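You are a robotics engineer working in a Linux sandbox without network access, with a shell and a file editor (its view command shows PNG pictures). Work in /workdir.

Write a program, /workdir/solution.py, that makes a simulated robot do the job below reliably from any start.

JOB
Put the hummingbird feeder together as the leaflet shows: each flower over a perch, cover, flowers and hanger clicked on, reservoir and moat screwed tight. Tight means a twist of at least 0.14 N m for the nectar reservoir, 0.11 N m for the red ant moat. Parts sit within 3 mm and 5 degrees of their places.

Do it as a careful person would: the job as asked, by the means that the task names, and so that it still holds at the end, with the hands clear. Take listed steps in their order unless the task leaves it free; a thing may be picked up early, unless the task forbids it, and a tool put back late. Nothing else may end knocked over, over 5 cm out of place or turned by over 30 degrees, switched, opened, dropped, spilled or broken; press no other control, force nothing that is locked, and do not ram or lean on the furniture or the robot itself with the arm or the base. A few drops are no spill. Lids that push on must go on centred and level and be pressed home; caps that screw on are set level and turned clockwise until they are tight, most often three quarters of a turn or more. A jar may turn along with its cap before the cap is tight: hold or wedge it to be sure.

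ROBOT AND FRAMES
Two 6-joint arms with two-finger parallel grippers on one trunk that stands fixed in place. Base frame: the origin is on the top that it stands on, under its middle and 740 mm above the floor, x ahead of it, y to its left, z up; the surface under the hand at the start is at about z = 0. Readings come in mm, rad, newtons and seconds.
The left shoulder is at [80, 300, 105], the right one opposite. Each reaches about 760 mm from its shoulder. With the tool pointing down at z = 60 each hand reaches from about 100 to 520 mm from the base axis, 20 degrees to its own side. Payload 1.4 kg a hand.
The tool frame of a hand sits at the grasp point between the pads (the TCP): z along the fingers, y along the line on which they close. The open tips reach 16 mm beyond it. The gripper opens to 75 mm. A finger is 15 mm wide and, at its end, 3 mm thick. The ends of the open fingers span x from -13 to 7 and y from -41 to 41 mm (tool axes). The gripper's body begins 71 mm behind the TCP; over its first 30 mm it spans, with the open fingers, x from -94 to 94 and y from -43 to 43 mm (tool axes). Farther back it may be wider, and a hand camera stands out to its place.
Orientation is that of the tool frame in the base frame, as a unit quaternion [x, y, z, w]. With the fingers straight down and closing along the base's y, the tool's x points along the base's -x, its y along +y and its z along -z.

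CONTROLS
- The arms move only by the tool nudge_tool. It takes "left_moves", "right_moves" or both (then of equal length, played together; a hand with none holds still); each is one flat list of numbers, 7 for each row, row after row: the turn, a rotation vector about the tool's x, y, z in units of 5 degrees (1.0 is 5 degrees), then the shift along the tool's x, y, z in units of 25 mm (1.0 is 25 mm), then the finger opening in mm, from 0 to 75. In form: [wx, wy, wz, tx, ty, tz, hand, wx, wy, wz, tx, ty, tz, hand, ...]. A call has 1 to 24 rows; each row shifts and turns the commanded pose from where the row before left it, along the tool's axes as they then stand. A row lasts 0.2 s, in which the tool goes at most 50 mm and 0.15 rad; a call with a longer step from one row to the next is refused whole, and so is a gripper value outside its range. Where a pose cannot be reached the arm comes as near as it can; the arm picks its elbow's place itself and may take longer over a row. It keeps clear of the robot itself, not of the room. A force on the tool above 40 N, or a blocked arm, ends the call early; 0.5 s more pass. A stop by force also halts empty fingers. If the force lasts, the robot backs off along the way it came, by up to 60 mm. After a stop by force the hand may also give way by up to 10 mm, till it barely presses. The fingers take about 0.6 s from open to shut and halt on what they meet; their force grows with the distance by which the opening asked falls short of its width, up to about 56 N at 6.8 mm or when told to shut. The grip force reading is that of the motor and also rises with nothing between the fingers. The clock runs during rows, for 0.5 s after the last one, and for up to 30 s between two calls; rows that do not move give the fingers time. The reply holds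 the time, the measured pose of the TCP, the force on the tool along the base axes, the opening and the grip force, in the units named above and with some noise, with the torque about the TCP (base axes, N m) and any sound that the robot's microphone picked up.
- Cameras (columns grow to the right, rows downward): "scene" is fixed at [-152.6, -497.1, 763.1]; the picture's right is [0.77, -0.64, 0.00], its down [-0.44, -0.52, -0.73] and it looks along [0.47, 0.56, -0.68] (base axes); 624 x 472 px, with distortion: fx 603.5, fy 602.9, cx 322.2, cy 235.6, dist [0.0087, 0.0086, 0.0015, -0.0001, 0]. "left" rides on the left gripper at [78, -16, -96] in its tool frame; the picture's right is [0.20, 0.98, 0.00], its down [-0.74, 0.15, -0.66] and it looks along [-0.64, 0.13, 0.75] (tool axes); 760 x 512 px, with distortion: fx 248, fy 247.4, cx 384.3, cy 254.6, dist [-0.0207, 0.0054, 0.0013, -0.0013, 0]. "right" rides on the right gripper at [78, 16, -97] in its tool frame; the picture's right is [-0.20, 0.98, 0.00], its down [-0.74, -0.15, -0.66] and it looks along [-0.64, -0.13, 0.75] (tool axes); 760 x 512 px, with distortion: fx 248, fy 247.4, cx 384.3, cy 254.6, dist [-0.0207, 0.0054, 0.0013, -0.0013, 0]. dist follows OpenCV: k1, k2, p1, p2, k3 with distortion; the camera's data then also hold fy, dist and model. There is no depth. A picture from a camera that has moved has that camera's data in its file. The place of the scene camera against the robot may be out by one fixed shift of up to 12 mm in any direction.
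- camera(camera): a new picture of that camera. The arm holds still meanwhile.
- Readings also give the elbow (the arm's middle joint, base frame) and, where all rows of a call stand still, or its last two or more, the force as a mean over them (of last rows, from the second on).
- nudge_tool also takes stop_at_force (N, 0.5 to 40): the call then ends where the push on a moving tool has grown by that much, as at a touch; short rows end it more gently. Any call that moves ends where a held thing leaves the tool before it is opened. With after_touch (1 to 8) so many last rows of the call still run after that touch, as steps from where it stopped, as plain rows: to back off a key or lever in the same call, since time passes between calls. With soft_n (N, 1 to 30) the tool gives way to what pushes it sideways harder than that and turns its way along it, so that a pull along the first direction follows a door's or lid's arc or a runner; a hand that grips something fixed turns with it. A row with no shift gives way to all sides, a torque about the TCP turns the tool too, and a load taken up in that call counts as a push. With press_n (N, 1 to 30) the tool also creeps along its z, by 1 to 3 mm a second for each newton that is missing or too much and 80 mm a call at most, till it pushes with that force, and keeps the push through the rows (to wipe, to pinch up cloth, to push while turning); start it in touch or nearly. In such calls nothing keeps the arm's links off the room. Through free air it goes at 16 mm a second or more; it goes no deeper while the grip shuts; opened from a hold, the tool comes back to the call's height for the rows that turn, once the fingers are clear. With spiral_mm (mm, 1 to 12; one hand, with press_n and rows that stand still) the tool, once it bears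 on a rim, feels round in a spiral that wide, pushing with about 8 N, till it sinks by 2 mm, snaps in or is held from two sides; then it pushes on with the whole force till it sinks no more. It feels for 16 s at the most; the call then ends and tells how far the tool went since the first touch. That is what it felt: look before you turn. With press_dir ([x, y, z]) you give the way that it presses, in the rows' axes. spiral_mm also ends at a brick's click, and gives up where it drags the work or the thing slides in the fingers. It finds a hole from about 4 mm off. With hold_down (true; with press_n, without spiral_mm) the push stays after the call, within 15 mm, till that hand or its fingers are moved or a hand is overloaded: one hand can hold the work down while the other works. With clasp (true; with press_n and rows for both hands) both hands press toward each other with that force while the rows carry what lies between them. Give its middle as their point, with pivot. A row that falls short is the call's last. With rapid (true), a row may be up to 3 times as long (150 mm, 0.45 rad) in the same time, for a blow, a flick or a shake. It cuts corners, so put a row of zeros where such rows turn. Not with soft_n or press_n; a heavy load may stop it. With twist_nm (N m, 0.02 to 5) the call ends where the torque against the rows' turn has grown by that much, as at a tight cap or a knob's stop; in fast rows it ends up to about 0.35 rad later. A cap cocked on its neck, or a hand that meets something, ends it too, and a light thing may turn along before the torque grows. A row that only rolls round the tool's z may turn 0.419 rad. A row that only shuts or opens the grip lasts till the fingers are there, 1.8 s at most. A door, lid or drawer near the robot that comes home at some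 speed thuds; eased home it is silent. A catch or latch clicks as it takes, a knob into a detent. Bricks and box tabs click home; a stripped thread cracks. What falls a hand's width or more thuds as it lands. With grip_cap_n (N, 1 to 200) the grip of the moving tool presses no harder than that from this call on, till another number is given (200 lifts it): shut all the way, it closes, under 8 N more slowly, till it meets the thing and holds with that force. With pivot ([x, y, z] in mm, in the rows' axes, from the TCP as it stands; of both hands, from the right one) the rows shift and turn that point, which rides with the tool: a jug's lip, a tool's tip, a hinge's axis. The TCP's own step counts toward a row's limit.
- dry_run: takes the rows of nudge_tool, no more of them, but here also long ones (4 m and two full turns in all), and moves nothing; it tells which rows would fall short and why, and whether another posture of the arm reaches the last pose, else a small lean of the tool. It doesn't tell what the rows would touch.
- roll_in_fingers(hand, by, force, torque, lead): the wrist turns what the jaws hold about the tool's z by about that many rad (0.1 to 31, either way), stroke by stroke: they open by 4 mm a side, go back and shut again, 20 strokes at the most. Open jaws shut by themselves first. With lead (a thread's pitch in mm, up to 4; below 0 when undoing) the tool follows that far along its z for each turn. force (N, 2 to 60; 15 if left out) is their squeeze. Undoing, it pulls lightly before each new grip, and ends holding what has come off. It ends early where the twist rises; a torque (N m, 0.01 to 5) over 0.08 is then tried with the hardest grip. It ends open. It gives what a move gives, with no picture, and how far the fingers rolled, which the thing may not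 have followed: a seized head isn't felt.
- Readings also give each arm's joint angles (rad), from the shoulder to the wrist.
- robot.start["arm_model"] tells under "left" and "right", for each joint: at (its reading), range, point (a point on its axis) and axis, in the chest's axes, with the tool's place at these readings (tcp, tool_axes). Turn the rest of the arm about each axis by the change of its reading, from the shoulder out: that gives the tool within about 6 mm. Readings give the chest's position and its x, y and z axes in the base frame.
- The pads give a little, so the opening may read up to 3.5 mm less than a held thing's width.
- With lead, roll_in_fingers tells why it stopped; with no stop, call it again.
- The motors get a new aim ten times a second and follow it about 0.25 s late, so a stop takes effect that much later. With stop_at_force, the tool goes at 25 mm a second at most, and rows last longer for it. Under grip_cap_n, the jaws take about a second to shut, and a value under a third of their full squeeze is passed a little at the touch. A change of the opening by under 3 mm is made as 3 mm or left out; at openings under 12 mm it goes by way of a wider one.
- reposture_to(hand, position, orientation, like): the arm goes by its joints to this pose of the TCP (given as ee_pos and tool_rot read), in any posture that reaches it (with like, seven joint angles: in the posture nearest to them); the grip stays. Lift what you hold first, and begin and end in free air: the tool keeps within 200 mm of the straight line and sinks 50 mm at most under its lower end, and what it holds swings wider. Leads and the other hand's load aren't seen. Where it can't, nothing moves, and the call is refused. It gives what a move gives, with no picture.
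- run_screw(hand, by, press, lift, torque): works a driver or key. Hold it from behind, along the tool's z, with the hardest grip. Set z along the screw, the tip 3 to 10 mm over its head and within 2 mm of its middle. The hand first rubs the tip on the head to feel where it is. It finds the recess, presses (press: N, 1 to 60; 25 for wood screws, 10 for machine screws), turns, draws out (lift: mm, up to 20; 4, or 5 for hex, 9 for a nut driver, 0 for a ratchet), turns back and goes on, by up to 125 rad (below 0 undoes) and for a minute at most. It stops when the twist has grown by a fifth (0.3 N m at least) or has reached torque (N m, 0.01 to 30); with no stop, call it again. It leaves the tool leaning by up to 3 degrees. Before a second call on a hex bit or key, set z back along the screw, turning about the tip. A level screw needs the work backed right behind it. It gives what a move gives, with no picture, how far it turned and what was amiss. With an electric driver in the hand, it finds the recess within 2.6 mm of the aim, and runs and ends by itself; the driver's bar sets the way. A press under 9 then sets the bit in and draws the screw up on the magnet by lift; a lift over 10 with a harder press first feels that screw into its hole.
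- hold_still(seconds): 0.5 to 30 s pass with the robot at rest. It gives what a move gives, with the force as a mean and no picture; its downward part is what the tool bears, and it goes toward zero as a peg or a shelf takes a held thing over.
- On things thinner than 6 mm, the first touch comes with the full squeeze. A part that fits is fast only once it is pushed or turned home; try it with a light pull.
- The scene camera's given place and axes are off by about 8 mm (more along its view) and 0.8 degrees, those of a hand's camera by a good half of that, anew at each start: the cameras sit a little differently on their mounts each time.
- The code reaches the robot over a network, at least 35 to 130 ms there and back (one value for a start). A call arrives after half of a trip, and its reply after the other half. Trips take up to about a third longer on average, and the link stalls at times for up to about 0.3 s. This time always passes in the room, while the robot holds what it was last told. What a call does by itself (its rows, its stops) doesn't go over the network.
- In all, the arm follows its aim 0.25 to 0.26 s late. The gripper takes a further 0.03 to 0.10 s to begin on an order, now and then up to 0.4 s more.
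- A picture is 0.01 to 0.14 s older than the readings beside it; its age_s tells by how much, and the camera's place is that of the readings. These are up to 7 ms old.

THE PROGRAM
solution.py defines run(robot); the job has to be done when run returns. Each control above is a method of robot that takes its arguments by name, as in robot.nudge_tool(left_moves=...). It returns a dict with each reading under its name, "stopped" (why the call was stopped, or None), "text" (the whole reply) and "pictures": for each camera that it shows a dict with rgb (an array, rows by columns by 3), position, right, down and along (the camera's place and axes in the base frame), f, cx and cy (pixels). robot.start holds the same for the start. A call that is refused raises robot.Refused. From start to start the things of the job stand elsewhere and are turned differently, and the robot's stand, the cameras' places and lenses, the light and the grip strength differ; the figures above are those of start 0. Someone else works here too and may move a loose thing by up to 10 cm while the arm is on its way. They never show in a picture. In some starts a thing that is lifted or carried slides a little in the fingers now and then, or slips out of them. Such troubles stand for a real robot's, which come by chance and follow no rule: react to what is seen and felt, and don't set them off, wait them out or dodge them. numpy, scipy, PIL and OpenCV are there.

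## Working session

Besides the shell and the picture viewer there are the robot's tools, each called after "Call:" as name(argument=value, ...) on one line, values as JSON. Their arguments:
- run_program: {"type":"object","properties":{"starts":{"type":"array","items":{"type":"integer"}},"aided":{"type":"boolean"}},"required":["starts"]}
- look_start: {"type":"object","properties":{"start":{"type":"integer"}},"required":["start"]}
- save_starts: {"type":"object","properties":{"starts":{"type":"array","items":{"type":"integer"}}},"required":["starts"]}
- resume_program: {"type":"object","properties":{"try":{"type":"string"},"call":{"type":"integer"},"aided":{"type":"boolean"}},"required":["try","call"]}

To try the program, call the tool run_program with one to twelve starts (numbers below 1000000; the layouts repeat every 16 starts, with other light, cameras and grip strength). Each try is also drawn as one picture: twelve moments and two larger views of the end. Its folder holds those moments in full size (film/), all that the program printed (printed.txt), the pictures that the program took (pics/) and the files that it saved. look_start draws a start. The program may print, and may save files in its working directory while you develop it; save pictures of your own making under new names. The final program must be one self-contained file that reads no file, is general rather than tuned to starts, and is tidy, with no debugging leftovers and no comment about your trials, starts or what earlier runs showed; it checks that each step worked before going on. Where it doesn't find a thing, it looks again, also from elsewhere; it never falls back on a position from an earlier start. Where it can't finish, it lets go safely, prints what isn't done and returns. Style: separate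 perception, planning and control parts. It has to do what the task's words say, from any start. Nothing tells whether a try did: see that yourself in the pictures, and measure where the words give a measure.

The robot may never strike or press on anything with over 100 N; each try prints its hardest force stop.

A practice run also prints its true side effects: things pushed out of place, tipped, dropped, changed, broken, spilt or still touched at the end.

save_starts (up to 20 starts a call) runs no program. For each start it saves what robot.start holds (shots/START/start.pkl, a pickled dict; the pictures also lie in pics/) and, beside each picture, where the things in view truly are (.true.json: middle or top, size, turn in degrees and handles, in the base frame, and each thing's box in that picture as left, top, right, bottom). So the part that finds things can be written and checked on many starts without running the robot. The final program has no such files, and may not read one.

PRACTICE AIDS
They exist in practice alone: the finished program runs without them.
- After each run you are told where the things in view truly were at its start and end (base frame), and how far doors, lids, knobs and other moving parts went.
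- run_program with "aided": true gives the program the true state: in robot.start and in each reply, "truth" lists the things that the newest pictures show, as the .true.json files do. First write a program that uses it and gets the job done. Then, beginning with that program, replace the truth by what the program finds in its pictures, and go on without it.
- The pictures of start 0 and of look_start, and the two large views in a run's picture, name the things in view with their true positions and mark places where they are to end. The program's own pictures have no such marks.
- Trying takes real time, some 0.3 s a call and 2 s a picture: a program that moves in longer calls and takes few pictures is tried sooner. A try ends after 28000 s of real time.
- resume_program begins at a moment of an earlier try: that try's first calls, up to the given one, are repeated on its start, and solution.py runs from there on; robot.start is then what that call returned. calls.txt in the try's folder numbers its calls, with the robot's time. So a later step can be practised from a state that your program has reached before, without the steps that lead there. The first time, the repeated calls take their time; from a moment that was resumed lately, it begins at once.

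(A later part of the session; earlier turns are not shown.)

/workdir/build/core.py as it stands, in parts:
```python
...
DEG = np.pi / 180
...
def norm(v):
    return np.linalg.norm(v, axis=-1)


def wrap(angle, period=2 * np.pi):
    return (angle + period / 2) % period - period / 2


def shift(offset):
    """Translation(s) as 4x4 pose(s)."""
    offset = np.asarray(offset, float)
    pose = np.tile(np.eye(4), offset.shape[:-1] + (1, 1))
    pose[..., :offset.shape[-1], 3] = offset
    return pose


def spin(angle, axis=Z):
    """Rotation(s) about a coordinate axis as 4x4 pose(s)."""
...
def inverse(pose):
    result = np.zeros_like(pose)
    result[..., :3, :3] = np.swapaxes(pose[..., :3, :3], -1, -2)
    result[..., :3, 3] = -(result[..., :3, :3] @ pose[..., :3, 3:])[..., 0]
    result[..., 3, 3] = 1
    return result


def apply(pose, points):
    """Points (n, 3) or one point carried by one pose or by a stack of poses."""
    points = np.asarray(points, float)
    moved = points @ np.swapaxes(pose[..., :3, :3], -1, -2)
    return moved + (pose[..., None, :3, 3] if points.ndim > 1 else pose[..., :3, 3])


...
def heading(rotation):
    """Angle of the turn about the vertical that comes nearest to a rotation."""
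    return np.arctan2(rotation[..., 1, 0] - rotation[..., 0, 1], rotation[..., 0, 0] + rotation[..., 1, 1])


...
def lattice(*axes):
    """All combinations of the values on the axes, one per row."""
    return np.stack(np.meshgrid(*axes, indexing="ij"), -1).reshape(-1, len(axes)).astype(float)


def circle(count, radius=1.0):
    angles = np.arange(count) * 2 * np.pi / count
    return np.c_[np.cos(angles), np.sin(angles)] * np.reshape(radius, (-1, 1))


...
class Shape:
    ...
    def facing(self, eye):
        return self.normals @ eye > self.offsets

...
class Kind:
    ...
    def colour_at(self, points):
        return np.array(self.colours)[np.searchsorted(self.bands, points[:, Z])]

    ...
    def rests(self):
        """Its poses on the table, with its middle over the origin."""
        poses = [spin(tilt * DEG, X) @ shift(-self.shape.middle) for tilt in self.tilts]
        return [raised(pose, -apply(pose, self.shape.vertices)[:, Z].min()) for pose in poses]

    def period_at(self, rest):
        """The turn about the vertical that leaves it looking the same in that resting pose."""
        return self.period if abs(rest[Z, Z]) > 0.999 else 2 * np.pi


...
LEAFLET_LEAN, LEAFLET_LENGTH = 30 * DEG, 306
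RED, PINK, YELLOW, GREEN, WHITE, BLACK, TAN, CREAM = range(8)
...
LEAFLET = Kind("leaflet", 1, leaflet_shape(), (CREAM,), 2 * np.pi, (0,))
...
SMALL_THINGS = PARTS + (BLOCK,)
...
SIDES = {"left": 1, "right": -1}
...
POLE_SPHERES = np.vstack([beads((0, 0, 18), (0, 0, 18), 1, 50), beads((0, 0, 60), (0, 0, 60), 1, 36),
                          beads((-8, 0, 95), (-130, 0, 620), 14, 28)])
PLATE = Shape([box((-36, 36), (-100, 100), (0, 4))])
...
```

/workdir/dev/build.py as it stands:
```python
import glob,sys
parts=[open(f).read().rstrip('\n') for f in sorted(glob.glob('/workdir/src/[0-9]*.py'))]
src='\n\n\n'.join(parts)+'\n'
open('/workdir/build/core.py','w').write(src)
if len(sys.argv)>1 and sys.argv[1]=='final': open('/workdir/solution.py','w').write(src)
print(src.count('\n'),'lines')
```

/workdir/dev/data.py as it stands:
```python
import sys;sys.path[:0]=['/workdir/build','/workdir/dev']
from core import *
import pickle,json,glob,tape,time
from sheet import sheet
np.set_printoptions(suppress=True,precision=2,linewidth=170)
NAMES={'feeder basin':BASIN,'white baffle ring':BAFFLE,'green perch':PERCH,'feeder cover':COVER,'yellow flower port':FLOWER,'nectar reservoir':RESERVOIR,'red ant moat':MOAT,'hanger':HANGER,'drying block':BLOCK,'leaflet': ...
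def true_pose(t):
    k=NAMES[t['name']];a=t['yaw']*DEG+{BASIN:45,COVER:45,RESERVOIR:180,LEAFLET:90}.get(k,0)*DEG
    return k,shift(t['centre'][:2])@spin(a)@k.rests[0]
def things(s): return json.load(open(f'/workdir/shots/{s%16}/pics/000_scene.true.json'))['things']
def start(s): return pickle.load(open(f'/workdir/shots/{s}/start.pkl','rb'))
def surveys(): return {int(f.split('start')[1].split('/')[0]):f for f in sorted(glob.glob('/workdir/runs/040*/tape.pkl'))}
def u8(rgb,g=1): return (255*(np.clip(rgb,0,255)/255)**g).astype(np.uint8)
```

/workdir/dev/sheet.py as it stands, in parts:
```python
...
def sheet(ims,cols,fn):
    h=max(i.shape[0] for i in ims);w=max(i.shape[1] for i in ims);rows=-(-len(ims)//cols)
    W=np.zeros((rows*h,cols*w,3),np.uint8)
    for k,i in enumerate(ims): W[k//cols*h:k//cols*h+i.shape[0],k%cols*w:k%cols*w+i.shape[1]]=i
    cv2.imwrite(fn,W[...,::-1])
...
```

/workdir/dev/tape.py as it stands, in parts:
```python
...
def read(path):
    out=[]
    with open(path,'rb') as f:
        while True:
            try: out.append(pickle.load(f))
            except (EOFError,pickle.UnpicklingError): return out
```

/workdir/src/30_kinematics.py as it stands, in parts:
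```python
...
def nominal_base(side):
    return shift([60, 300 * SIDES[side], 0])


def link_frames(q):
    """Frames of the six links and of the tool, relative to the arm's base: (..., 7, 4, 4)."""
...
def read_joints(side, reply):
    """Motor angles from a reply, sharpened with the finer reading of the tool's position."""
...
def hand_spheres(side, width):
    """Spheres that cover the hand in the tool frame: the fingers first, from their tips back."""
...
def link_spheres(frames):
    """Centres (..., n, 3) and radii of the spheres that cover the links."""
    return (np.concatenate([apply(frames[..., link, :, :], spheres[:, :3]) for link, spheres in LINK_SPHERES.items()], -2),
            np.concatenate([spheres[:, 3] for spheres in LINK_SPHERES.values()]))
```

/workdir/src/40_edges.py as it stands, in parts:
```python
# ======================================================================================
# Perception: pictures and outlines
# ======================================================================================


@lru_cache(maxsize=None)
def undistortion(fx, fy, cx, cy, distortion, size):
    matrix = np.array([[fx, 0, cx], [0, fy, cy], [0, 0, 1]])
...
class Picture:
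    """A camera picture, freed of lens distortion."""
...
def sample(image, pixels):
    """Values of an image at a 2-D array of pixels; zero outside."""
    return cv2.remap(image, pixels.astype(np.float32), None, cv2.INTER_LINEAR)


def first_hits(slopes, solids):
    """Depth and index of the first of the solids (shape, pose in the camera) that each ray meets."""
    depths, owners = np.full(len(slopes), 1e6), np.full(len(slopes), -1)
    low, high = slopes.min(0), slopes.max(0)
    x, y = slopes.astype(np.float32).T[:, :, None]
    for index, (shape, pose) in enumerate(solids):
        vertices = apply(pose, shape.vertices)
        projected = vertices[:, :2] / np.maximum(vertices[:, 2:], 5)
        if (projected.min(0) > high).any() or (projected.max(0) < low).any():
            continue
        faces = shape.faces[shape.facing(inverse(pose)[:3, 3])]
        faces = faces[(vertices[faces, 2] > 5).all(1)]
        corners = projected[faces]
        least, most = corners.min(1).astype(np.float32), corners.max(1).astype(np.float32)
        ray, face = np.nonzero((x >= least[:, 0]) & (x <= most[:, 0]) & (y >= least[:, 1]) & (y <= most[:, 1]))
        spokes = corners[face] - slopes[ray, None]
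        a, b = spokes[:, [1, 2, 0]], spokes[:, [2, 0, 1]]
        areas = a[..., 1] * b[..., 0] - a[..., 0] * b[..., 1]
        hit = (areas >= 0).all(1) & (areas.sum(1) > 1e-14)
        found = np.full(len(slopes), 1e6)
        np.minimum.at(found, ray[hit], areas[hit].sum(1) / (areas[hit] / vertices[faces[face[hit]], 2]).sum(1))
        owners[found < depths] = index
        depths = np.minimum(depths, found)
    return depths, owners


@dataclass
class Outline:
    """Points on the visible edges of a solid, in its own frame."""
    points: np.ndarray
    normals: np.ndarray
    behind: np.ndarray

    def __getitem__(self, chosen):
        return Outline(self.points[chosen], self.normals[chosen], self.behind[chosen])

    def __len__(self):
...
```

View /tmp/s.png

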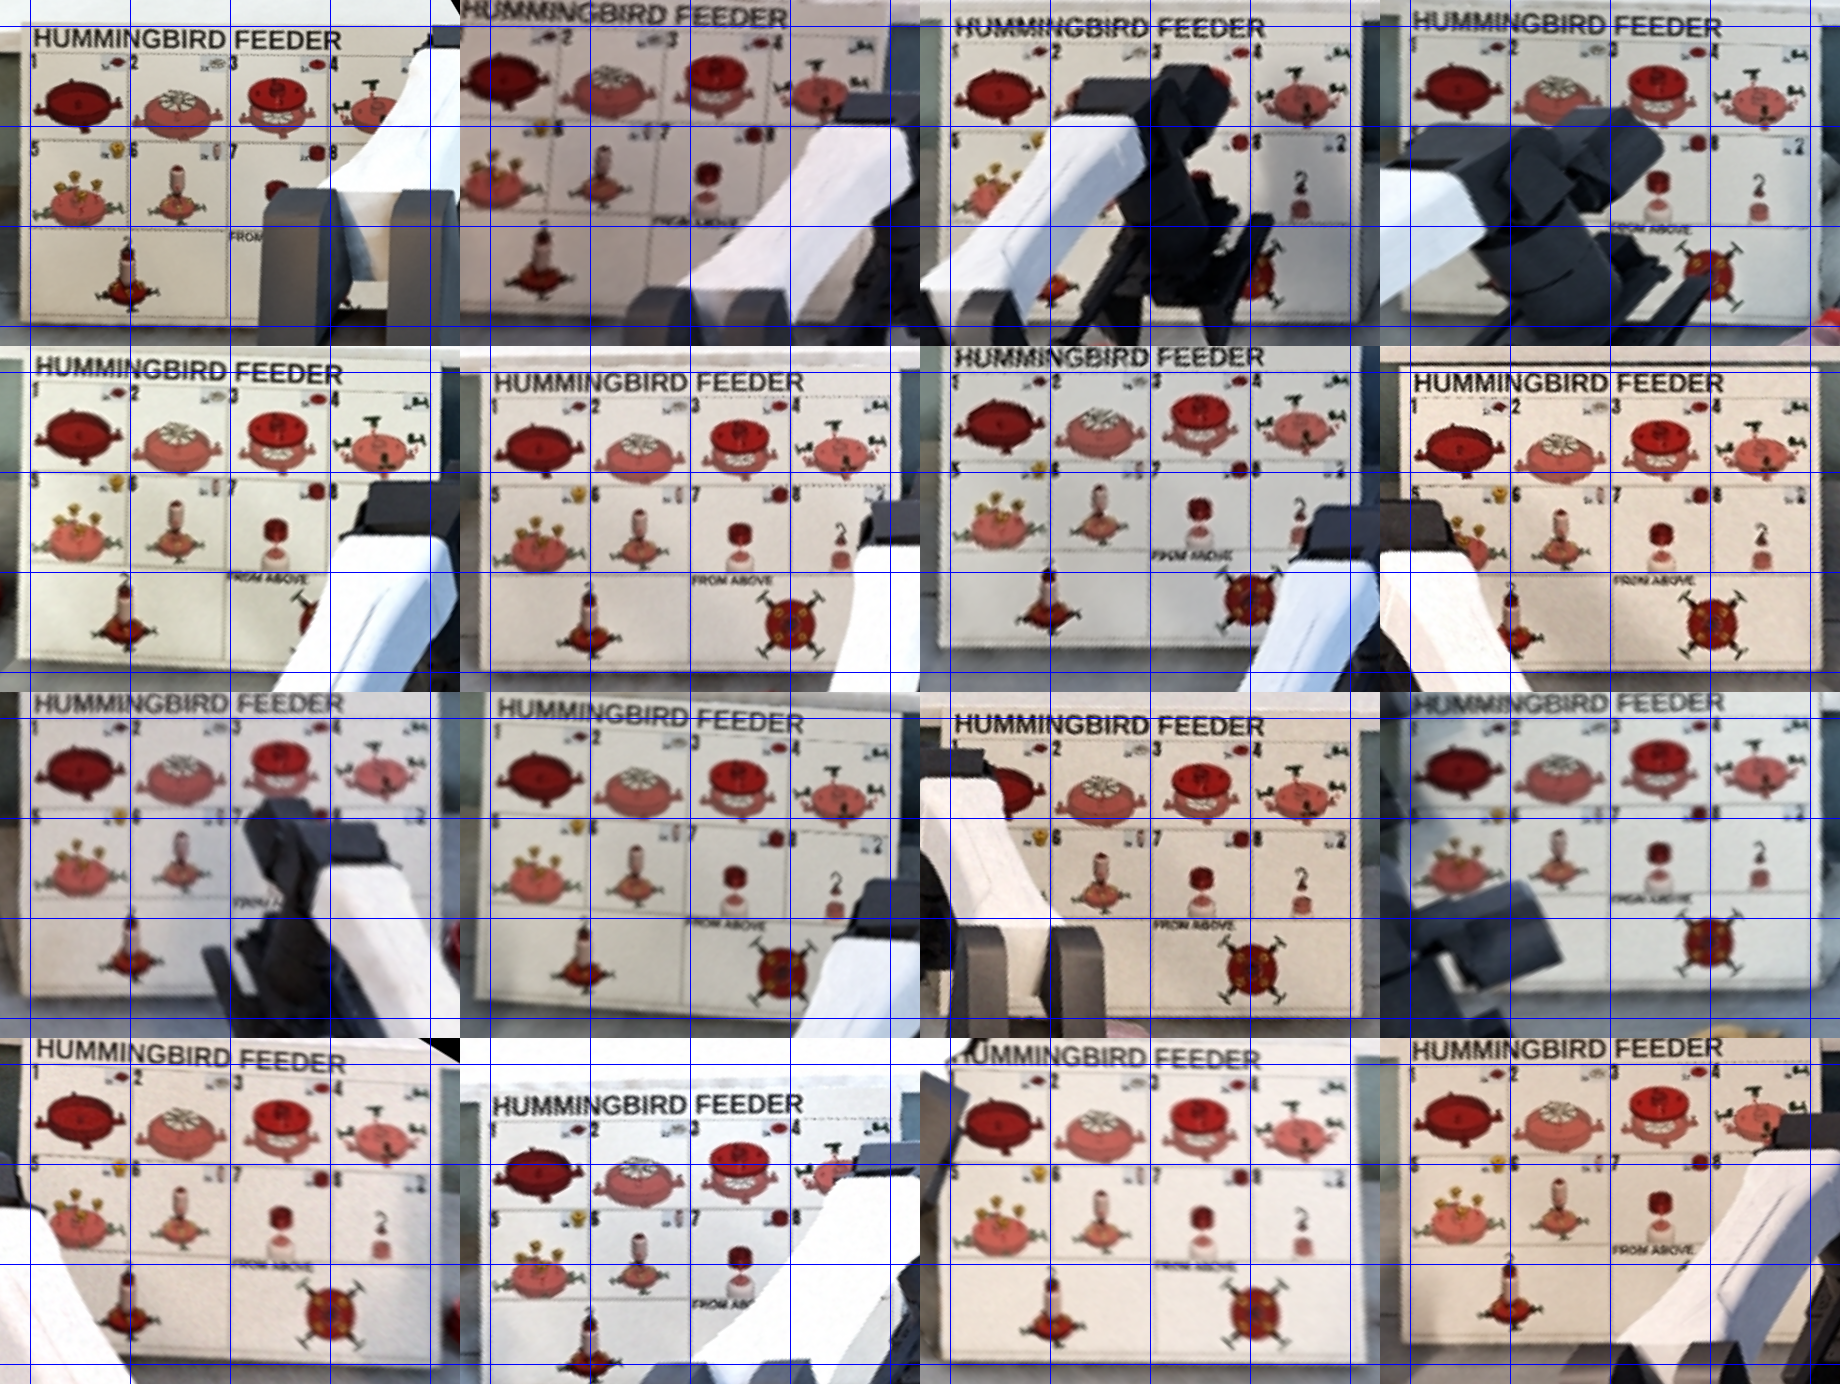

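```bash
cd /workdir && export OMP_NUM_THREADS=1 && python3 - <<'E'
import re
s=open('src/40_edges.py').read()
old=s[s.index('def first_hits'):s.index('@dataclass\nclass Outline')]
new='''def first_hits(slopes, solids):
    """Depth and index of the first of the solids (shape, pose in the camera) that each ray meets."""
    depths, owners = np.full(len(slopes), FAR), np.full(len(slopes), -1)
    for index, (shape, pose) in enumerate(solids):
        vertices = apply(pose, shape.vertices)
        projected = vertices[:, :2] / np.maximum(vertices[:, 2:], 5)
        rays = np.flatnonzero(((slopes >= projected.min(0)) & (slopes <= projected.max(0))).all(1))
        if not len(rays):
            continue
        faces = shape.faces[shape.facing(inverse(pose)[:3, 3])]
        faces = faces[(vertices[faces, 2] > 5).all(1)]
        corners = projected[faces]
        least, most = corners.min(1).astype(np.float32), corners.max(1).astype(np.float32)
        x, y = slopes[rays].astype(np.float32).T[:, :, None]
        ray, face = np.nonzero((x >= least[:, 0]) & (x <= most[:, 0]) & (y >= least[:, 1]) & (y <= most[:, 1]))
        spokes = corners[face] - slopes[rays[ray], None]
        a, b = spokes[:, [1, 2, 0]], spokes[:, [2, 0, 1]]
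        areas = a[..., 1] * b[..., 0] - a[..., 0] * b[..., 1]
        hit = (areas >= 0).all(1) & (areas.sum(1) > 1e-14)
        found = np.full(len(slopes), FAR)
        np.minimum.at(found, rays[ray[hit]], areas[hit].sum(1) / (areas[hit] / vertices[faces[face[hit]], 2]).sum(1))
        owners[found < depths] = index
        depths = np.minimum(depths, found)
    return depths, owners


def sphere_depths(slopes, centres, radii):
    """Depth of the middle of the first of the spheres (in the camera frame) that each ray meets."""
    rays = np.c_[slopes, np.ones(len(slopes))]
    ahead = (centres[:, 2] > 0) & (norm(centres) > radii)
    along = (rays / norm(rays)[:, None]) @ centres[ahead].T
    met = along > np.sqrt(norm(centres[ahead]) ** 2 - radii[ahead] ** 2)
    return np.where(met, along, FAR * 10).min(1, initial=FAR * 10) / norm(rays)


'''
s=s.replace(old,new).replace('''# ======================================================================================


@lru_cache(maxsize=None)
def undistortion''','''# ======================================================================================

FAR = 1e6


@lru_cache(maxsize=None)
def undistortion''')
open('src/40_edges.py','w').write(s)
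E
cat > src/45_search.py <<'E'
# ======================================================================================
# Perception: finding things by colour and silhouette
# ======================================================================================

ROBOT = -2
# The leaflet's red drawings: place across and up its face, and half their width and height.
DRAWINGS = np.array([(152, 220, 32, 24), (50, 208, 33, 18), (-51, 230, 28, 24), (-152, 216, 26, 16),
                     (152, 120, 28, 16), (50, 121, 20, 12), (-50, 138, 12, 11), (102, 37, 22, 14), (-102, 48, 25, 25)])


def ramp(values, low, high):
    return np.clip((values - low) / (high - low), 0, 1)


def within_reach(points, reach=850):
    bases = np.array([nominal_base(side)[:2, 3] for side in SIDES])
    return (norm(points[..., None, :2] - bases).min(-1) < reach) & (points[..., X] > -200)


def colour_evidence(picture, camera):
    """For each colour, how much each pixel looks like it, judged against the table's grey."""
    logs = np.log(cv2.GaussianBlur(picture.rgb, (0, 0), 0.6).clip(0) + 10)
    tints = np.dstack([logs[..., 0] - logs[..., 1], logs[..., 2] - logs[..., 1], logs.max(2)])
    coarse = tints[4::8, 4::8]
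    rays = picture.rays(lattice(*map(np.arange, coarse.shape[:2]))[:, ::-1] * 8 + 4) @ camera[:3, :3].T
    on_table = within_reach(camera[:3, 3] + rays * (camera[Z, 3] / np.maximum(-rays[:, Z:], 1e-3)), 520)
    grey = (norm(coarse[..., :2]) < 0.3) & (on_table.reshape(coarse.shape[:2]) | (on_table.sum() < 100))
    grey &= coarse[..., 2] > np.percentile(coarse[grey, 2], 70) - 0.7
    typical = np.median(coarse[grey], axis=0)
    weights = (grey * np.exp(-((coarse - typical) ** 2 @ [50, 50, 6]))).astype(np.float32)
    blur = (0, 0), picture.focal[0] ** -1 * 2500
    local = (cv2.GaussianBlur((coarse - typical) * weights[..., None], *blur)
             / (cv2.GaussianBlur(weights, *blur)[..., None] + 0.02))
    red, blue, light = np.moveaxis(tints - typical - cv2.resize(local, tuple(picture.size)), 2, 0)
    magenta = red + blue
    evidence = {RED: ramp(red, 0.45, 0.85) * ramp(blue + 0.5 * red, 0, 0.15),
                YELLOW: ramp(-blue - 2 * red, 0.1, 0.35) * ramp(red, -0.2, -0.05) * ramp(-blue, 0.25, 0.5),
                GREEN: ramp(-magenta, 0.25, 0.55) * ramp(-red, 0.15, 0.3),
                WHITE: ramp(light, 0.08, 0.26) * ramp(-abs(magenta), -0.14, -0.07) * ramp(-abs(blue), -0.35, -0.2),
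                BLACK: ramp(-light, 0.5, 1.0) * ramp(-abs(magenta), -0.45, -0.25) * ramp(-red, -0.45, -0.25),
                CREAM: ramp(light, -0.7, -0.2) * ramp(-abs(magenta), -0.2, -0.1)}
    evidence[PINK] = ramp(magenta, 0.06, 0.14) * ramp(light, -1.1, -0.7) * (1 - evidence[RED])
    evidence[TAN] = ramp(red - blue, 0.25, 0.45) * ramp(-blue - 0.6 * red, 0, 0.1) * ramp(red, 0.05, 0.12) \
        * (1 - evidence[YELLOW])
    return {colour: values.astype(np.float32) for colour, values in evidence.items()}


class View:
    """A picture, the place of its camera, and what is known to stand in front of it."""
    STEP = 3

    def __init__(self, picture, camera, solids, spheres, evidence=None):
        self.picture, self.camera, self.from_world = picture, camera, inverse(camera)
        self.eye = camera[:3, 3]
        self.solids = [(shape, self.from_world @ pose) for shape, pose in solids]
        self.spheres = apply(self.from_world, spheres[:, :3]), spheres[:, 3]
        self.evidence = evidence or colour_evidence(picture, camera)

    def pixels(self, points):
        return self.picture.pixels(apply(self.from_world, points))

    def on_plane(self, pixels, height):
        rays = self.picture.rays(pixels) @ self.camera[:3, :3].T
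        return self.eye + rays * ((self.eye[Z] - height) / np.maximum(-rays[..., Z:], 1e-3))

    @cached_property
    def layers(self):
        """Coarse pictures of the depth and the index of the solid that shows in each pixel."""
        valid = self.picture.valid[::self.STEP, ::self.STEP]
        slopes = self.picture.rays(lattice(*map(np.arange, valid.shape))[:, ::-1] * self.STEP)[:, :2]
        depths, owners = first_hits(slopes, self.solids)
        covered = (sphere_depths(slopes, *self.spheres) < depths) | ~valid.ravel()
        return np.where(covered, 0, depths).reshape(valid.shape), np.where(covered, ROBOT, owners).reshape(valid.shape)

    def presence(self, index, kind):
        """Pixels in which the solid should show, and the share of them that has its colours."""
        shown = self.layers[1] == index
        matching = sum(self.evidence[colour][::self.STEP, ::self.STEP][shown] for colour in set(kind.colours))
        return shown.sum() * self.STEP ** 2, matching.sum() / max(shown.sum(), 1)

    def free_depths(self, ignored):
        """How far the camera sees in each pixel, if the ignored solids are not there."""
        depths = np.where(np.isin(self.layers[1], ignored), FAR, self.layers[0]).astype(np.float32)
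        depths = cv2.erode(depths, np.ones((3, 3)))
        return np.repeat(np.repeat(depths, self.STEP, 0), self.STEP, 1)[:self.picture.size[1], :self.picture.size[0]]

    def unhidden(self, points, free_depths):
        local = apply(self.from_world, points)
        limits = cv2.remap(free_depths, self.picture.pixels(local).astype(np.float32), None, cv2.INTER_NEAREST)
        return ((local[..., Z] > 10) & (local[..., Z] < limits)).astype(np.float32)


@dataclass
class Sighting:
    kind: Kind
    pose: np.ndarray
    score: float

    @property
    def middle(self):
        return apply(self.pose, self.kind.shape.middle)


def silhouettes(kind, pose, eye, height, cell):
    """A template for each colour: the thing as seen from the eye, cast onto a level plane."""
    samples = kind.shape.samples(round(kind.shape.radius / 24, 1))
    points, middle = apply(pose, samples), apply(pose, kind.shape.middle)
    order = np.argsort(-norm(points - eye))
    cast = eye + (points - eye) * ((eye[Z] - height) / (eye[Z] - points[:, Z:]).clip(20))
    cells = np.round((cast - middle)[order, :2] / cell * 2).astype(int).clip(-80, 80)
    half = abs(cells).max(0) // 2 + 5
    labels = np.full(4 * half + 1, -1)
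    labels[tuple((cells + 2 * half).T)] = kind.colour_at(samples)[order]
    masks = {colour: cv2.morphologyEx(np.float32(labels == colour), cv2.MORPH_CLOSE, np.ones((3, 3)))
             for colour in set(kind.colours)}
    return {colour: cv2.blur(mask, (2, 2))[::2, ::2] for colour, mask in masks.items()}


def overlap_scores(templates, evidence, visible):
    """Dice overlap of the templates with the evidence at each place, over what can be seen."""
    def correlate(image, kernel):
        return cv2.filter2D(image, -1, kernel, borderType=cv2.BORDER_CONSTANT)
    whole = sum(templates.values())
    surround = cv2.dilate(np.float32(whole > 0.2), cv2.getStructuringElement(cv2.MORPH_ELLIPSE, (9, 9)))
    common = sum(correlate(evidence[colour] * visible, template) for colour, template in templates.items())
    expected = correlate(visible, whole ** 2)
    found = correlate(sum(values ** 2 for values in evidence.values()) * visible, surround)
    return 2 * common / (expected + found + 1e-3) * np.minimum(expected / (whole ** 2).sum() / 0.85, 1) ** 0.5


def patches(view, kind, free_depths):
    """Table places of the patches of colour that are large enough for a thing of that kind."""
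    height = apply(kind.rests[0], kind.shape.middle)[Z]
    main = kind.colours[len(kind.colours) // 2]
    mask = np.uint8((view.evidence[main] > 0.4) & (free_depths > 0))
    if main in (BLACK, WHITE, PINK):
        mask = cv2.morphologyEx(mask, cv2.MORPH_OPEN, np.ones((3, 3)))
    rows, columns = np.nonzero(mask)
    places = view.on_plane(np.c_[columns, rows], height)
    depths = apply(view.from_world, places)[:, Z]
    usable = within_reach(places) & (depths < free_depths[rows, columns])
    labels = cv2.connectedComponents(mask)[1][rows, columns][usable]
    areas = np.bincount(labels, (depths[usable] / view.picture.focal[0]) ** 2, 1) / kind.shape.radius ** 2
    found = [places[usable][labels == label] for label in np.flatnonzero((areas > 0.08) & (areas < 60))]
    return [patch for patch in found if len(patch) >= 12]


def match(view, kind, rest, patch, free_depths):
    """The poses in which a thing in that resting pose fits a patch of colour best."""
    height, cell = apply(rest, kind.shape.middle)[Z], kind.shape.radius / 13
    patch = view.on_plane(view.pixels(patch), height)
    centre = np.median(patch[:, :2], axis=0)
    low = np.maximum(patch[:, :2].min(0), centre - 60 * cell) - 20 * cell
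    high = np.minimum(patch[:, :2].max(0), centre + 60 * cell) + 20 * cell
    xs, ys = np.arange(low[X], high[X], cell), np.arange(low[Y], high[Y], cell)
    grid = lattice(xs, ys, [height]).reshape(len(xs), len(ys), 3)
    visible, pixels = view.unhidden(grid, free_depths), view.pixels(grid)
    evidence = {colour: sample(view.evidence[colour], pixels) for colour in set(kind.colours)}
    yaws = np.arange(0, max(kind.period_at(rest), 1e-3), 10 * DEG)
    scores = np.array([overlap_scores(silhouettes(kind, shift(centre) @ spin(yaw) @ rest, view.eye, height, cell),
                                      evidence, visible) for yaw in yaws])
    best = scores.max(0)
    peaks = np.argwhere((best > 0.45) & (best == cv2.dilate(best, np.ones((13, 13)))))
    return [Sighting(kind, shift([xs[i], ys[j]]) @ spin(yaws[scores[:, i, j].argmax()]) @ rest, best[i, j])
            for i, j in peaks]


def find_things(view, kinds, ignored):
    """Sightings of things of these kinds on the table, best first. The ignored solids hide nothing."""
    free_depths = view.free_depths(ignored)
    sightings = [sighting for kind in kinds for patch in patches(view, kind, free_depths) for rest in kind.rests
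                 for sighting in match(view, kind, rest, patch, free_depths)]
    return sorted(sightings, key=lambda sighting: -sighting.score)


def same_place(a, b):
    """Whether two things would overlap so much that only one of them can be there."""
    radii = [min(thing.kind.shape.high[:2]) for thing in (a, b)]
    return norm((a.middle - b.middle)[:2]) < max(max(radii), 0.75 * sum(radii))


def distinct(sightings):
    kept = []
    for sighting in sightings:
        if not any(same_place(sighting, other) for other in kept):
            kept.append(sighting)
    return kept


def find_leaflet(view, ignored):
    """The upright leaflet, by its pattern of red drawings on blank paper."""
    seen = np.float32(view.free_depths(ignored) > 0)
    reddish = cv2.GaussianBlur(view.evidence[RED] + view.evidence[PINK], (0, 0), 1) * seen
    blank = view.evidence[CREAM] * seen
    marks = DRAWINGS[:, None, :2] + DRAWINGS[:, None, 2:] * circle(4, 0.5)
    margins = DRAWINGS[:, None, :2] + (DRAWINGS[:, None, 2:] + 14) * circle(4)
    face = apply(LEAFLET.rests[0] @ spin(LEAFLET_LEAN, Y), np.insert(np.r_[marks, margins].reshape(-1, 2), 0, 0, axis=1))
    places = lattice(np.arange(300, 900, 16), np.arange(-600, 600, 16), np.arange(-70, 71, 7) * DEG)
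    for step in (4, 1, 0):
        scores = []
        for chunk in np.array_split(places, len(places) // 20000 + 1):
            pixels = view.picture.pixels(apply(view.from_world @ shift(chunk[:, :2]) @ spin(chunk[:, 2]), face))
            red, paper, shown = (sample(image, pixels).reshape(-1, 2, len(DRAWINGS), 4).mean(3)
                                 for image in (reddish, blank, seen))
            scores.append(((red[:, 0] - red[:, 1]) * (0.3 + 0.7 * paper[:, 1]) - 0.3 * shown[:, 0]).sum(1))
        best = places[np.argmax(np.concatenate(scores))]
        places = best + lattice(*[np.arange(-4, 5)] * 3) * [step, step, 0.4 * step * DEG]
    return Sighting(LEAFLET, shift(best[:2]) @ spin(best[2]) @ LEAFLET.rests[0], scores[0].max())
E
python3 dev/build.py; cat > /tmp/det.py <<'E'
import sys;sys.path.insert(0,'/workdir/dev')
from data import *
def spheres(d):
    out=[POLE_SPHERES]
    for side in SIDES:
        F=nominal_base(side)@link_frames(read_joints(side,d));c,r=link_spheres(F);h=hand_spheres(side,75);out+=[np.c_[c,r],np.c_[apply(F[6],h[:,:3]),h[:,3]]]
    return np.vstack(out)+[0,0,0,6]
ims=[]
for s in range(16):
    t0=time.time();d=start(s);pic=Picture('scene',d['pictures']['scene']);sol=[(PLATE,nominal_base(x)) for x in SIDES]
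    v=View(pic,pic.stated_pose,sol,spheres(d));L=find_leaflet(v,[]);t1=time.time()
    v=View(pic,pic.stated_pose,sol+[(LEAFLET.shape,L.pose)],spheres(d),v.evidence);S=distinct(find_things(v,SMALL_THINGS,[]));T=[true_pose(t) for t in things(s)]
    out=[]
    for g in [L]+S:
        c=[(norm(apply(P,k.shape.middle)-g.middle),P) for k,P in T if k is g.kind];e,P=min(c,key=lambda a:a[0]);dy=wrap(heading(g.pose@inverse(P)),g.kind.period_at(P) or 1e-9)/DEG
        out.append(f"{g.kind.name[:3]}{'' if e<60 else '!!'} {g.score:.2f}/{e:.0f}"+(f'/{dy:.0f}°' if abs(dy)>12 else ''))
    print(s,f'{t1-t0:.1f}+{time.time()-t1:.1f}s',' '.join(out))
    if s in(1,7,13,14):
        im=np.zeros_like(pic.rgb)
        for c,rgb in{RED:(255,0,0),PINK:(255,100,255),YELLOW:(255,255,0),GREEN:(0,255,0),WHITE:(255,255,255),BLACK:(0,0,255),TAN:(200,120,40)}.items(): im+=v.evidence[c][...,None]*rgb
        im[v.free_depths([])==0]*=.3;ims+=[u8(pic.rgb),u8(im)]
sheet(ims,4,'/tmp/s.png')
E
python3 /tmp/det.py
```

```text
823 lines
0 0.5+3.1s lea 3.69/25 moa 0.99/17 cov 0.98/20/-28° flo 0.98/18 flo 0.97/22 per 0.96/19 per 0.95/16 per 0.92/19 baf 0.91/23 han!! 0.91/999/-22° per 0.90/24 cov!! 0.90/275/32° dry!! 0.88/1035/30° dry!! 0.86/924/-30° han!! 0.82/955/-172° dry!! 0.82/1295/-30° han!! 0.81/1075/158° han!! 0.81/1052/-22° han!! 0.80/1237/178° dry!! 0.79/974 dry!! 0.78/1236 dry!! 0.78/1331 han 0.77/27/108° dry!! 0.77/1039 han!! 0.76/446/98° dry!! 0.76/1199/-20° han!! 0.76/735/-22° dry!! 0.76/1018/-20° dry!! 0.76/1092/-20° han!! 0.75/677/138° han!! 0.75/846/148° han!! 0.74/412/108° han!! 0.74/386/-52° han!! 0.74/748/-162° han!! 0.74/857/-22° han 0.74/35/158° han!! 0.73/761/148° han!! 0.72/362/148° han!! 0.72/1162/-32° han!! 0.72/821/178° han!! 0.71/704/-72° res 0.71/10/178° dry!! 0.71/620 han!! 0.70/819/178°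 han 0.70/48/178° dry!! 0.70/1112/-20° han!! 0.70/735/148° han!! 0.69/796/-172° han!! 0.69/781/-22° han!! 0.69/824/-32° han!! 0.69/762/148° han!! 0.69/1199 han!! 0.67/257/-172° han!! 0.66/792/-22° han!! 0.66/456/158° han!! 0.65/637/168° han!! 0.64/508/-22° han!! 0.63/227 han!! 0.62/741 han!! 0.62/798/-22° han!! 0.61/459/148° baf!! 0.61/432 han!! 0.59/446/-162° dry!! 0.57/660/-40° han!! 0.55/230/108° han!! 0.51/199/88° moa!! 0.50/401 dry!! 0.50/1380 baf!! 0.48/369
1 0.5+5.3s lea 4.25/41 cov 1.00/37/39° flo 0.97/26 flo 0.96/36 bas 0.93/30 flo 0.92/34 han 0.87/38 han!! 0.83/370/37° per 0.82/34 han!! 0.82/371/87° dry!! 0.82/1295 dry!! 0.81/1303 han!! 0.80/681/-103° han!! 0.80/351/-163° dry!! 0.80/1019/-20° res 0.79/25/-177° han 0.79/46/-143° dry!! 0.78/1192 dry!! 0.78/651/-20° han!! 0.77/327/67° han!! 0.76/689/-103° han!! 0.76/720/-103° han!! 0.76/530/87° han!! 0.75/403/-143° han!! 0.75/878/-83° han!! 0.75/563/-63° han!! 0.74/764/-103° han!! 0.74/624/17° han!! 0.73/478/-103° han!! 0.73/672/-153° han!! 0.73/474/-73° han!! 0.73/799/-93° han!! 0.73/477/-133° han!! 0.72/623/-113° han!! 0.72/767/47° han!! 0.72/748/-73° han!! 0.72/902/-63° han!! 0.72/330/-83° han!! 0.72/605/-163° han!! 0.72/579/-83° han!! 0.71/792/-63° han!! 0.71/908/167° han!! 0.71/669/-93° han!! 0.71/905/67° han!! 0.71/709/-73° han!! 0.71/593/97° han!! 0.70/744/-133° per!! 0.70/613/-161° han!! 0.70/553/27° han!! 0.70/823/97° dry!! 0.70/642/30° dry!! 0.69/1217 han!! 0.69/820/17° han 0.69/8/97° han!! 0.69/841/-53° han!! 0.69/486 han!! 0.69/577/-133° han!! 0.69/718/-83° han!! 0.69/399/-103° han!! 0.68/653/-103° han!! 0.68/665/77° han!! 0.68/701/57° han!! 0.68/629/57° han!! 0.68/751/-83° han!! 0.68/819/-103° han!! 0.68/591/-153° han!! 0.68/376/-93° han!! 0.68/695/-83° han!! 0.68/837/47° han!! 0.68/792/97° han!! 0.68/541/-73°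 han!! 0.67/516/67° han!! 0.67/634/-103° flo 0.67/35 han!! 0.67/823/97° han!! 0.67/496/-93° han!! 0.67/642/-103° han!! 0.67/602/-133° han!! 0.67/872/-103° han!! 0.66/552/-143° res!! 0.66/993/-67° per!! 0.66/571/159° han!! 0.66/810/-103° han!! 0.66/752 han!! 0.66/552/67° han!! 0.66/483/-153° han!! 0.66/698/-83° han!! 0.65/720/-83° han!! 0.65/668/97° han!! 0.65/404/97° han!! 0.65/649/167° han!! 0.65/622/97° han!! 0.65/697/17° han!! 0.64/638/-83° han!! 0.64/725/97° han!! 0.64/828 han!! 0.64/199/-143° han!! 0.64/665/167° han!! 0.64/782/-163° han!! 0.63/646/-173° han!! 0.63/856/167° han!! 0.63/815 han!! 0.63/633/-103° han!! 0.62/635/97° han!! 0.62/735/-153° han!! 0.62/856/17° han!! 0.62/627/-173° han!! 0.62/820/-103° han!! 0.62/639/107° han!! 0.62/637/-103° han!! 0.62/749/-83° han!! 0.62/651/77° per!! 0.61/600/119° han!! 0.61/590/-113° res!! 0.61/1011/-177° per!! 0.60/627/119° han!! 0.60/788 han!! 0.60/700/77° han!! 0.59/804/27° han!! 0.59/495/67° baf 0.59/35 baf!! 0.59/310 han!! 0.59/687/107° han!! 0.58/311/-73° han!! 0.58/602/-63° han!! 0.58/790/-103° han!! 0.57/660/-83° per!! 0.55/576/169° han!! 0.55/598/-143° per!! 0.55/625/-151° han!! 0.55/442/77° per 0.52/32/121° han!! 0.52/192 han!! 0.51/315/-13° dry!! 0.51/1340/-20°
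2 0.4+5.3s lea 1.22/28 flo 0.96/26 flo 0.95/26 dry 0.95/28 per 0.93/29 flo 0.91/29 per 0.90/22 dry!! 0.89/1526 dry!! 0.88/1546/-30° cov 0.87/36/-38° baf!! 0.87/830 moa!! 0.87/119 per 0.86/26 dry!! 0.85/1065/-40° moa!! 0.85/165 per 0.85/31 baf!! 0.85/688 baf!! 0.84/954 dry!! 0.84/1337 baf!! 0.83/784 dry!! 0.83/1360/20° dry!! 0.83/1481/-30° baf!! 0.82/1129 res 0.82/27/-176° han!! 0.82/1176/168° dry!! 0.82/1333 baf!! 0.82/820 dry!! 0.82/1141 dry!! 0.81/1008/40° dry!! 0.81/1546 baf!! 0.81/784 han!! 0.81/705/118° baf!! 0.81/801 dry!! 0.81/1360 baf!! 0.80/882 han!! 0.80/723/18° han!! 0.80/674/168° baf!! 0.80/1043 baf!! 0.79/795 baf!! 0.79/781 baf!! 0.77/793 han!! 0.77/871/-22° han!! 0.77/881/128° han!! 0.77/310/108° dry!! 0.77/1529/40° han!! 0.77/1040/-152° baf!! 0.77/784 baf!! 0.77/760 han!! 0.76/542/-172° baf!! 0.76/697 baf!! 0.76/839 baf!! 0.76/725 baf!! 0.76/817 baf!! 0.76/801 han!! 0.76/566 per!! 0.76/841/-50° dry!! 0.76/1281/-20° han!! 0.76/1252/-72° han!! 0.76/315/68° dry!! 0.75/1183 dry!! 0.75/1444 dry!! 0.75/1259/-40° han!! 0.75/752/-62° dry!! 0.75/1369/20° han!! 0.75/1168/-162° han!! 0.75/586/168° han!! 0.74/1187/168° dry!! 0.74/1448/-40° han!! 0.74/620/168° dry!! 0.73/1056/-40° han!! 0.73/795/-32° han!! 0.73/1051/-22° han!! 0.72/686/168° han!! 0.72/1008/-22° han!! 0.72/1228 baf!! 0.72/740 han!! 0.72/1007 han!! 0.72/777/158° han!! 0.72/1111/-22° han!! 0.71/749/-92° han!! 0.71/211/-82° han!! 0.71/569/108° han!! 0.71/806/-92° han!! 0.71/829/58° han!! 0.70/1050/-42° han!! 0.70/1038/-172° han!! 0.70/560/118° han!! 0.70/1060/-172° han!! 0.70/406/78° han!! 0.69/715/-52° han!! 0.69/832/-62° han!! 0.69/533/-42° han!! 0.69/720/-32° han!! 0.69/722/68° han!! 0.68/1124/-42° han!! 0.68/1261/-152° han!! 0.68/789/-92° han!! 0.68/601/-12° han!! 0.68/1075/-22° per!! 0.68/551/100° han!!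 0.68/978/-62° han!! 0.68/337/178° han!! 0.68/564/-62° han!! 0.67/1117/-42° han!! 0.67/811/-32° han!! 0.67/568/148° han!! 0.67/1157/-22° han!! 0.67/574/-72° han!! 0.67/426/-112° han!! 0.67/837/-52° han!! 0.67/404/178° han!! 0.67/360/178° han!! 0.67/717/168° han!! 0.67/748/-92° han!! 0.66/762/-92° han!! 0.66/544 han!! 0.66/755/-92° han!! 0.66/748/-92° han!! 0.66/750/-92° han!! 0.66/824/168° han!! 0.66/734/-42° han!! 0.66/452/88° han!! 0.66/566/28° han!! 0.66/707/168° han!! 0.66/755/-172° per!! 0.66/604/60° han!! 0.66/598/138° han!! 0.66/534/128° baf!! 0.66/1167 han!! 0.66/771/88° han!! 0.66/731/178° han!! 0.65/522/98° han!! 0.65/763/108° han!! 0.65/648/-22° han!! 0.65/377/-112° han!! 0.65/515/-22° dry!! 0.65/1456 han!! 0.65/718/-12° han!! 0.64/632/118° han!! 0.64/657/168° han!! 0.64/762/148° han!! 0.64/580/-72° han!! 0.64/1092/-172° han!! 0.64/452/-172° han!! 0.64/594/68° han!! 0.64/453/-42° han!! 0.64/551/118° han!! 0.64/720/-162° han!! 0.64/701 han!! 0.63/469/-42° han!! 0.63/676/-22° han!! 0.63/1220/158° han!! 0.63/852/18° han!! 0.63/492 han!! 0.63/675 han!! 0.63/784/148° han!! 0.63/731/148° han!! 0.63/487/18° han!! 0.63/699/158° han!! 0.62/567/-22° han!! 0.62/486/158° han!! 0.62/789/148° han!! 0.61/469/-82° han!! 0.61/546/38° han!! 0.60/741/108° han!! 0.60/436/-92° baf 0.60/34 han!! 0.60/521/-62° han!! 0.60/282/118° han!! 0.60/689/-82° per!! 0.60/641/30° han!! 0.59/437/-22° han!! 0.59/752/-162° han!! 0.59/386/168° han!! 0.59/694/118° han!! 0.58/552 han!! 0.58/384/108° han!! 0.57/576/-12° han!! 0.57/670/118° han!! 0.56/644/-152° per!! 0.55/582/60° per!! 0.55/573/60° han!! 0.54/410/68° per!! 0.54/607/100° han!! 0.53/1070 han!! 0.53/349/48° han!! 0.52/76/-62° han!! 0.51/617/18° moa!! 0.51/478 han!! 0.51/629/-32° flo!! 0.50/1149 flo!! 0.49/1134 han!! 0.49/632/-42° han!! 0.48/546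 res!! 0.48/1426/-146° han!! 0.48/63/-92° baf!! 0.48/693 han!! 0.48/378/-32° han!! 0.47/1089/58° han!! 0.45/998/168°
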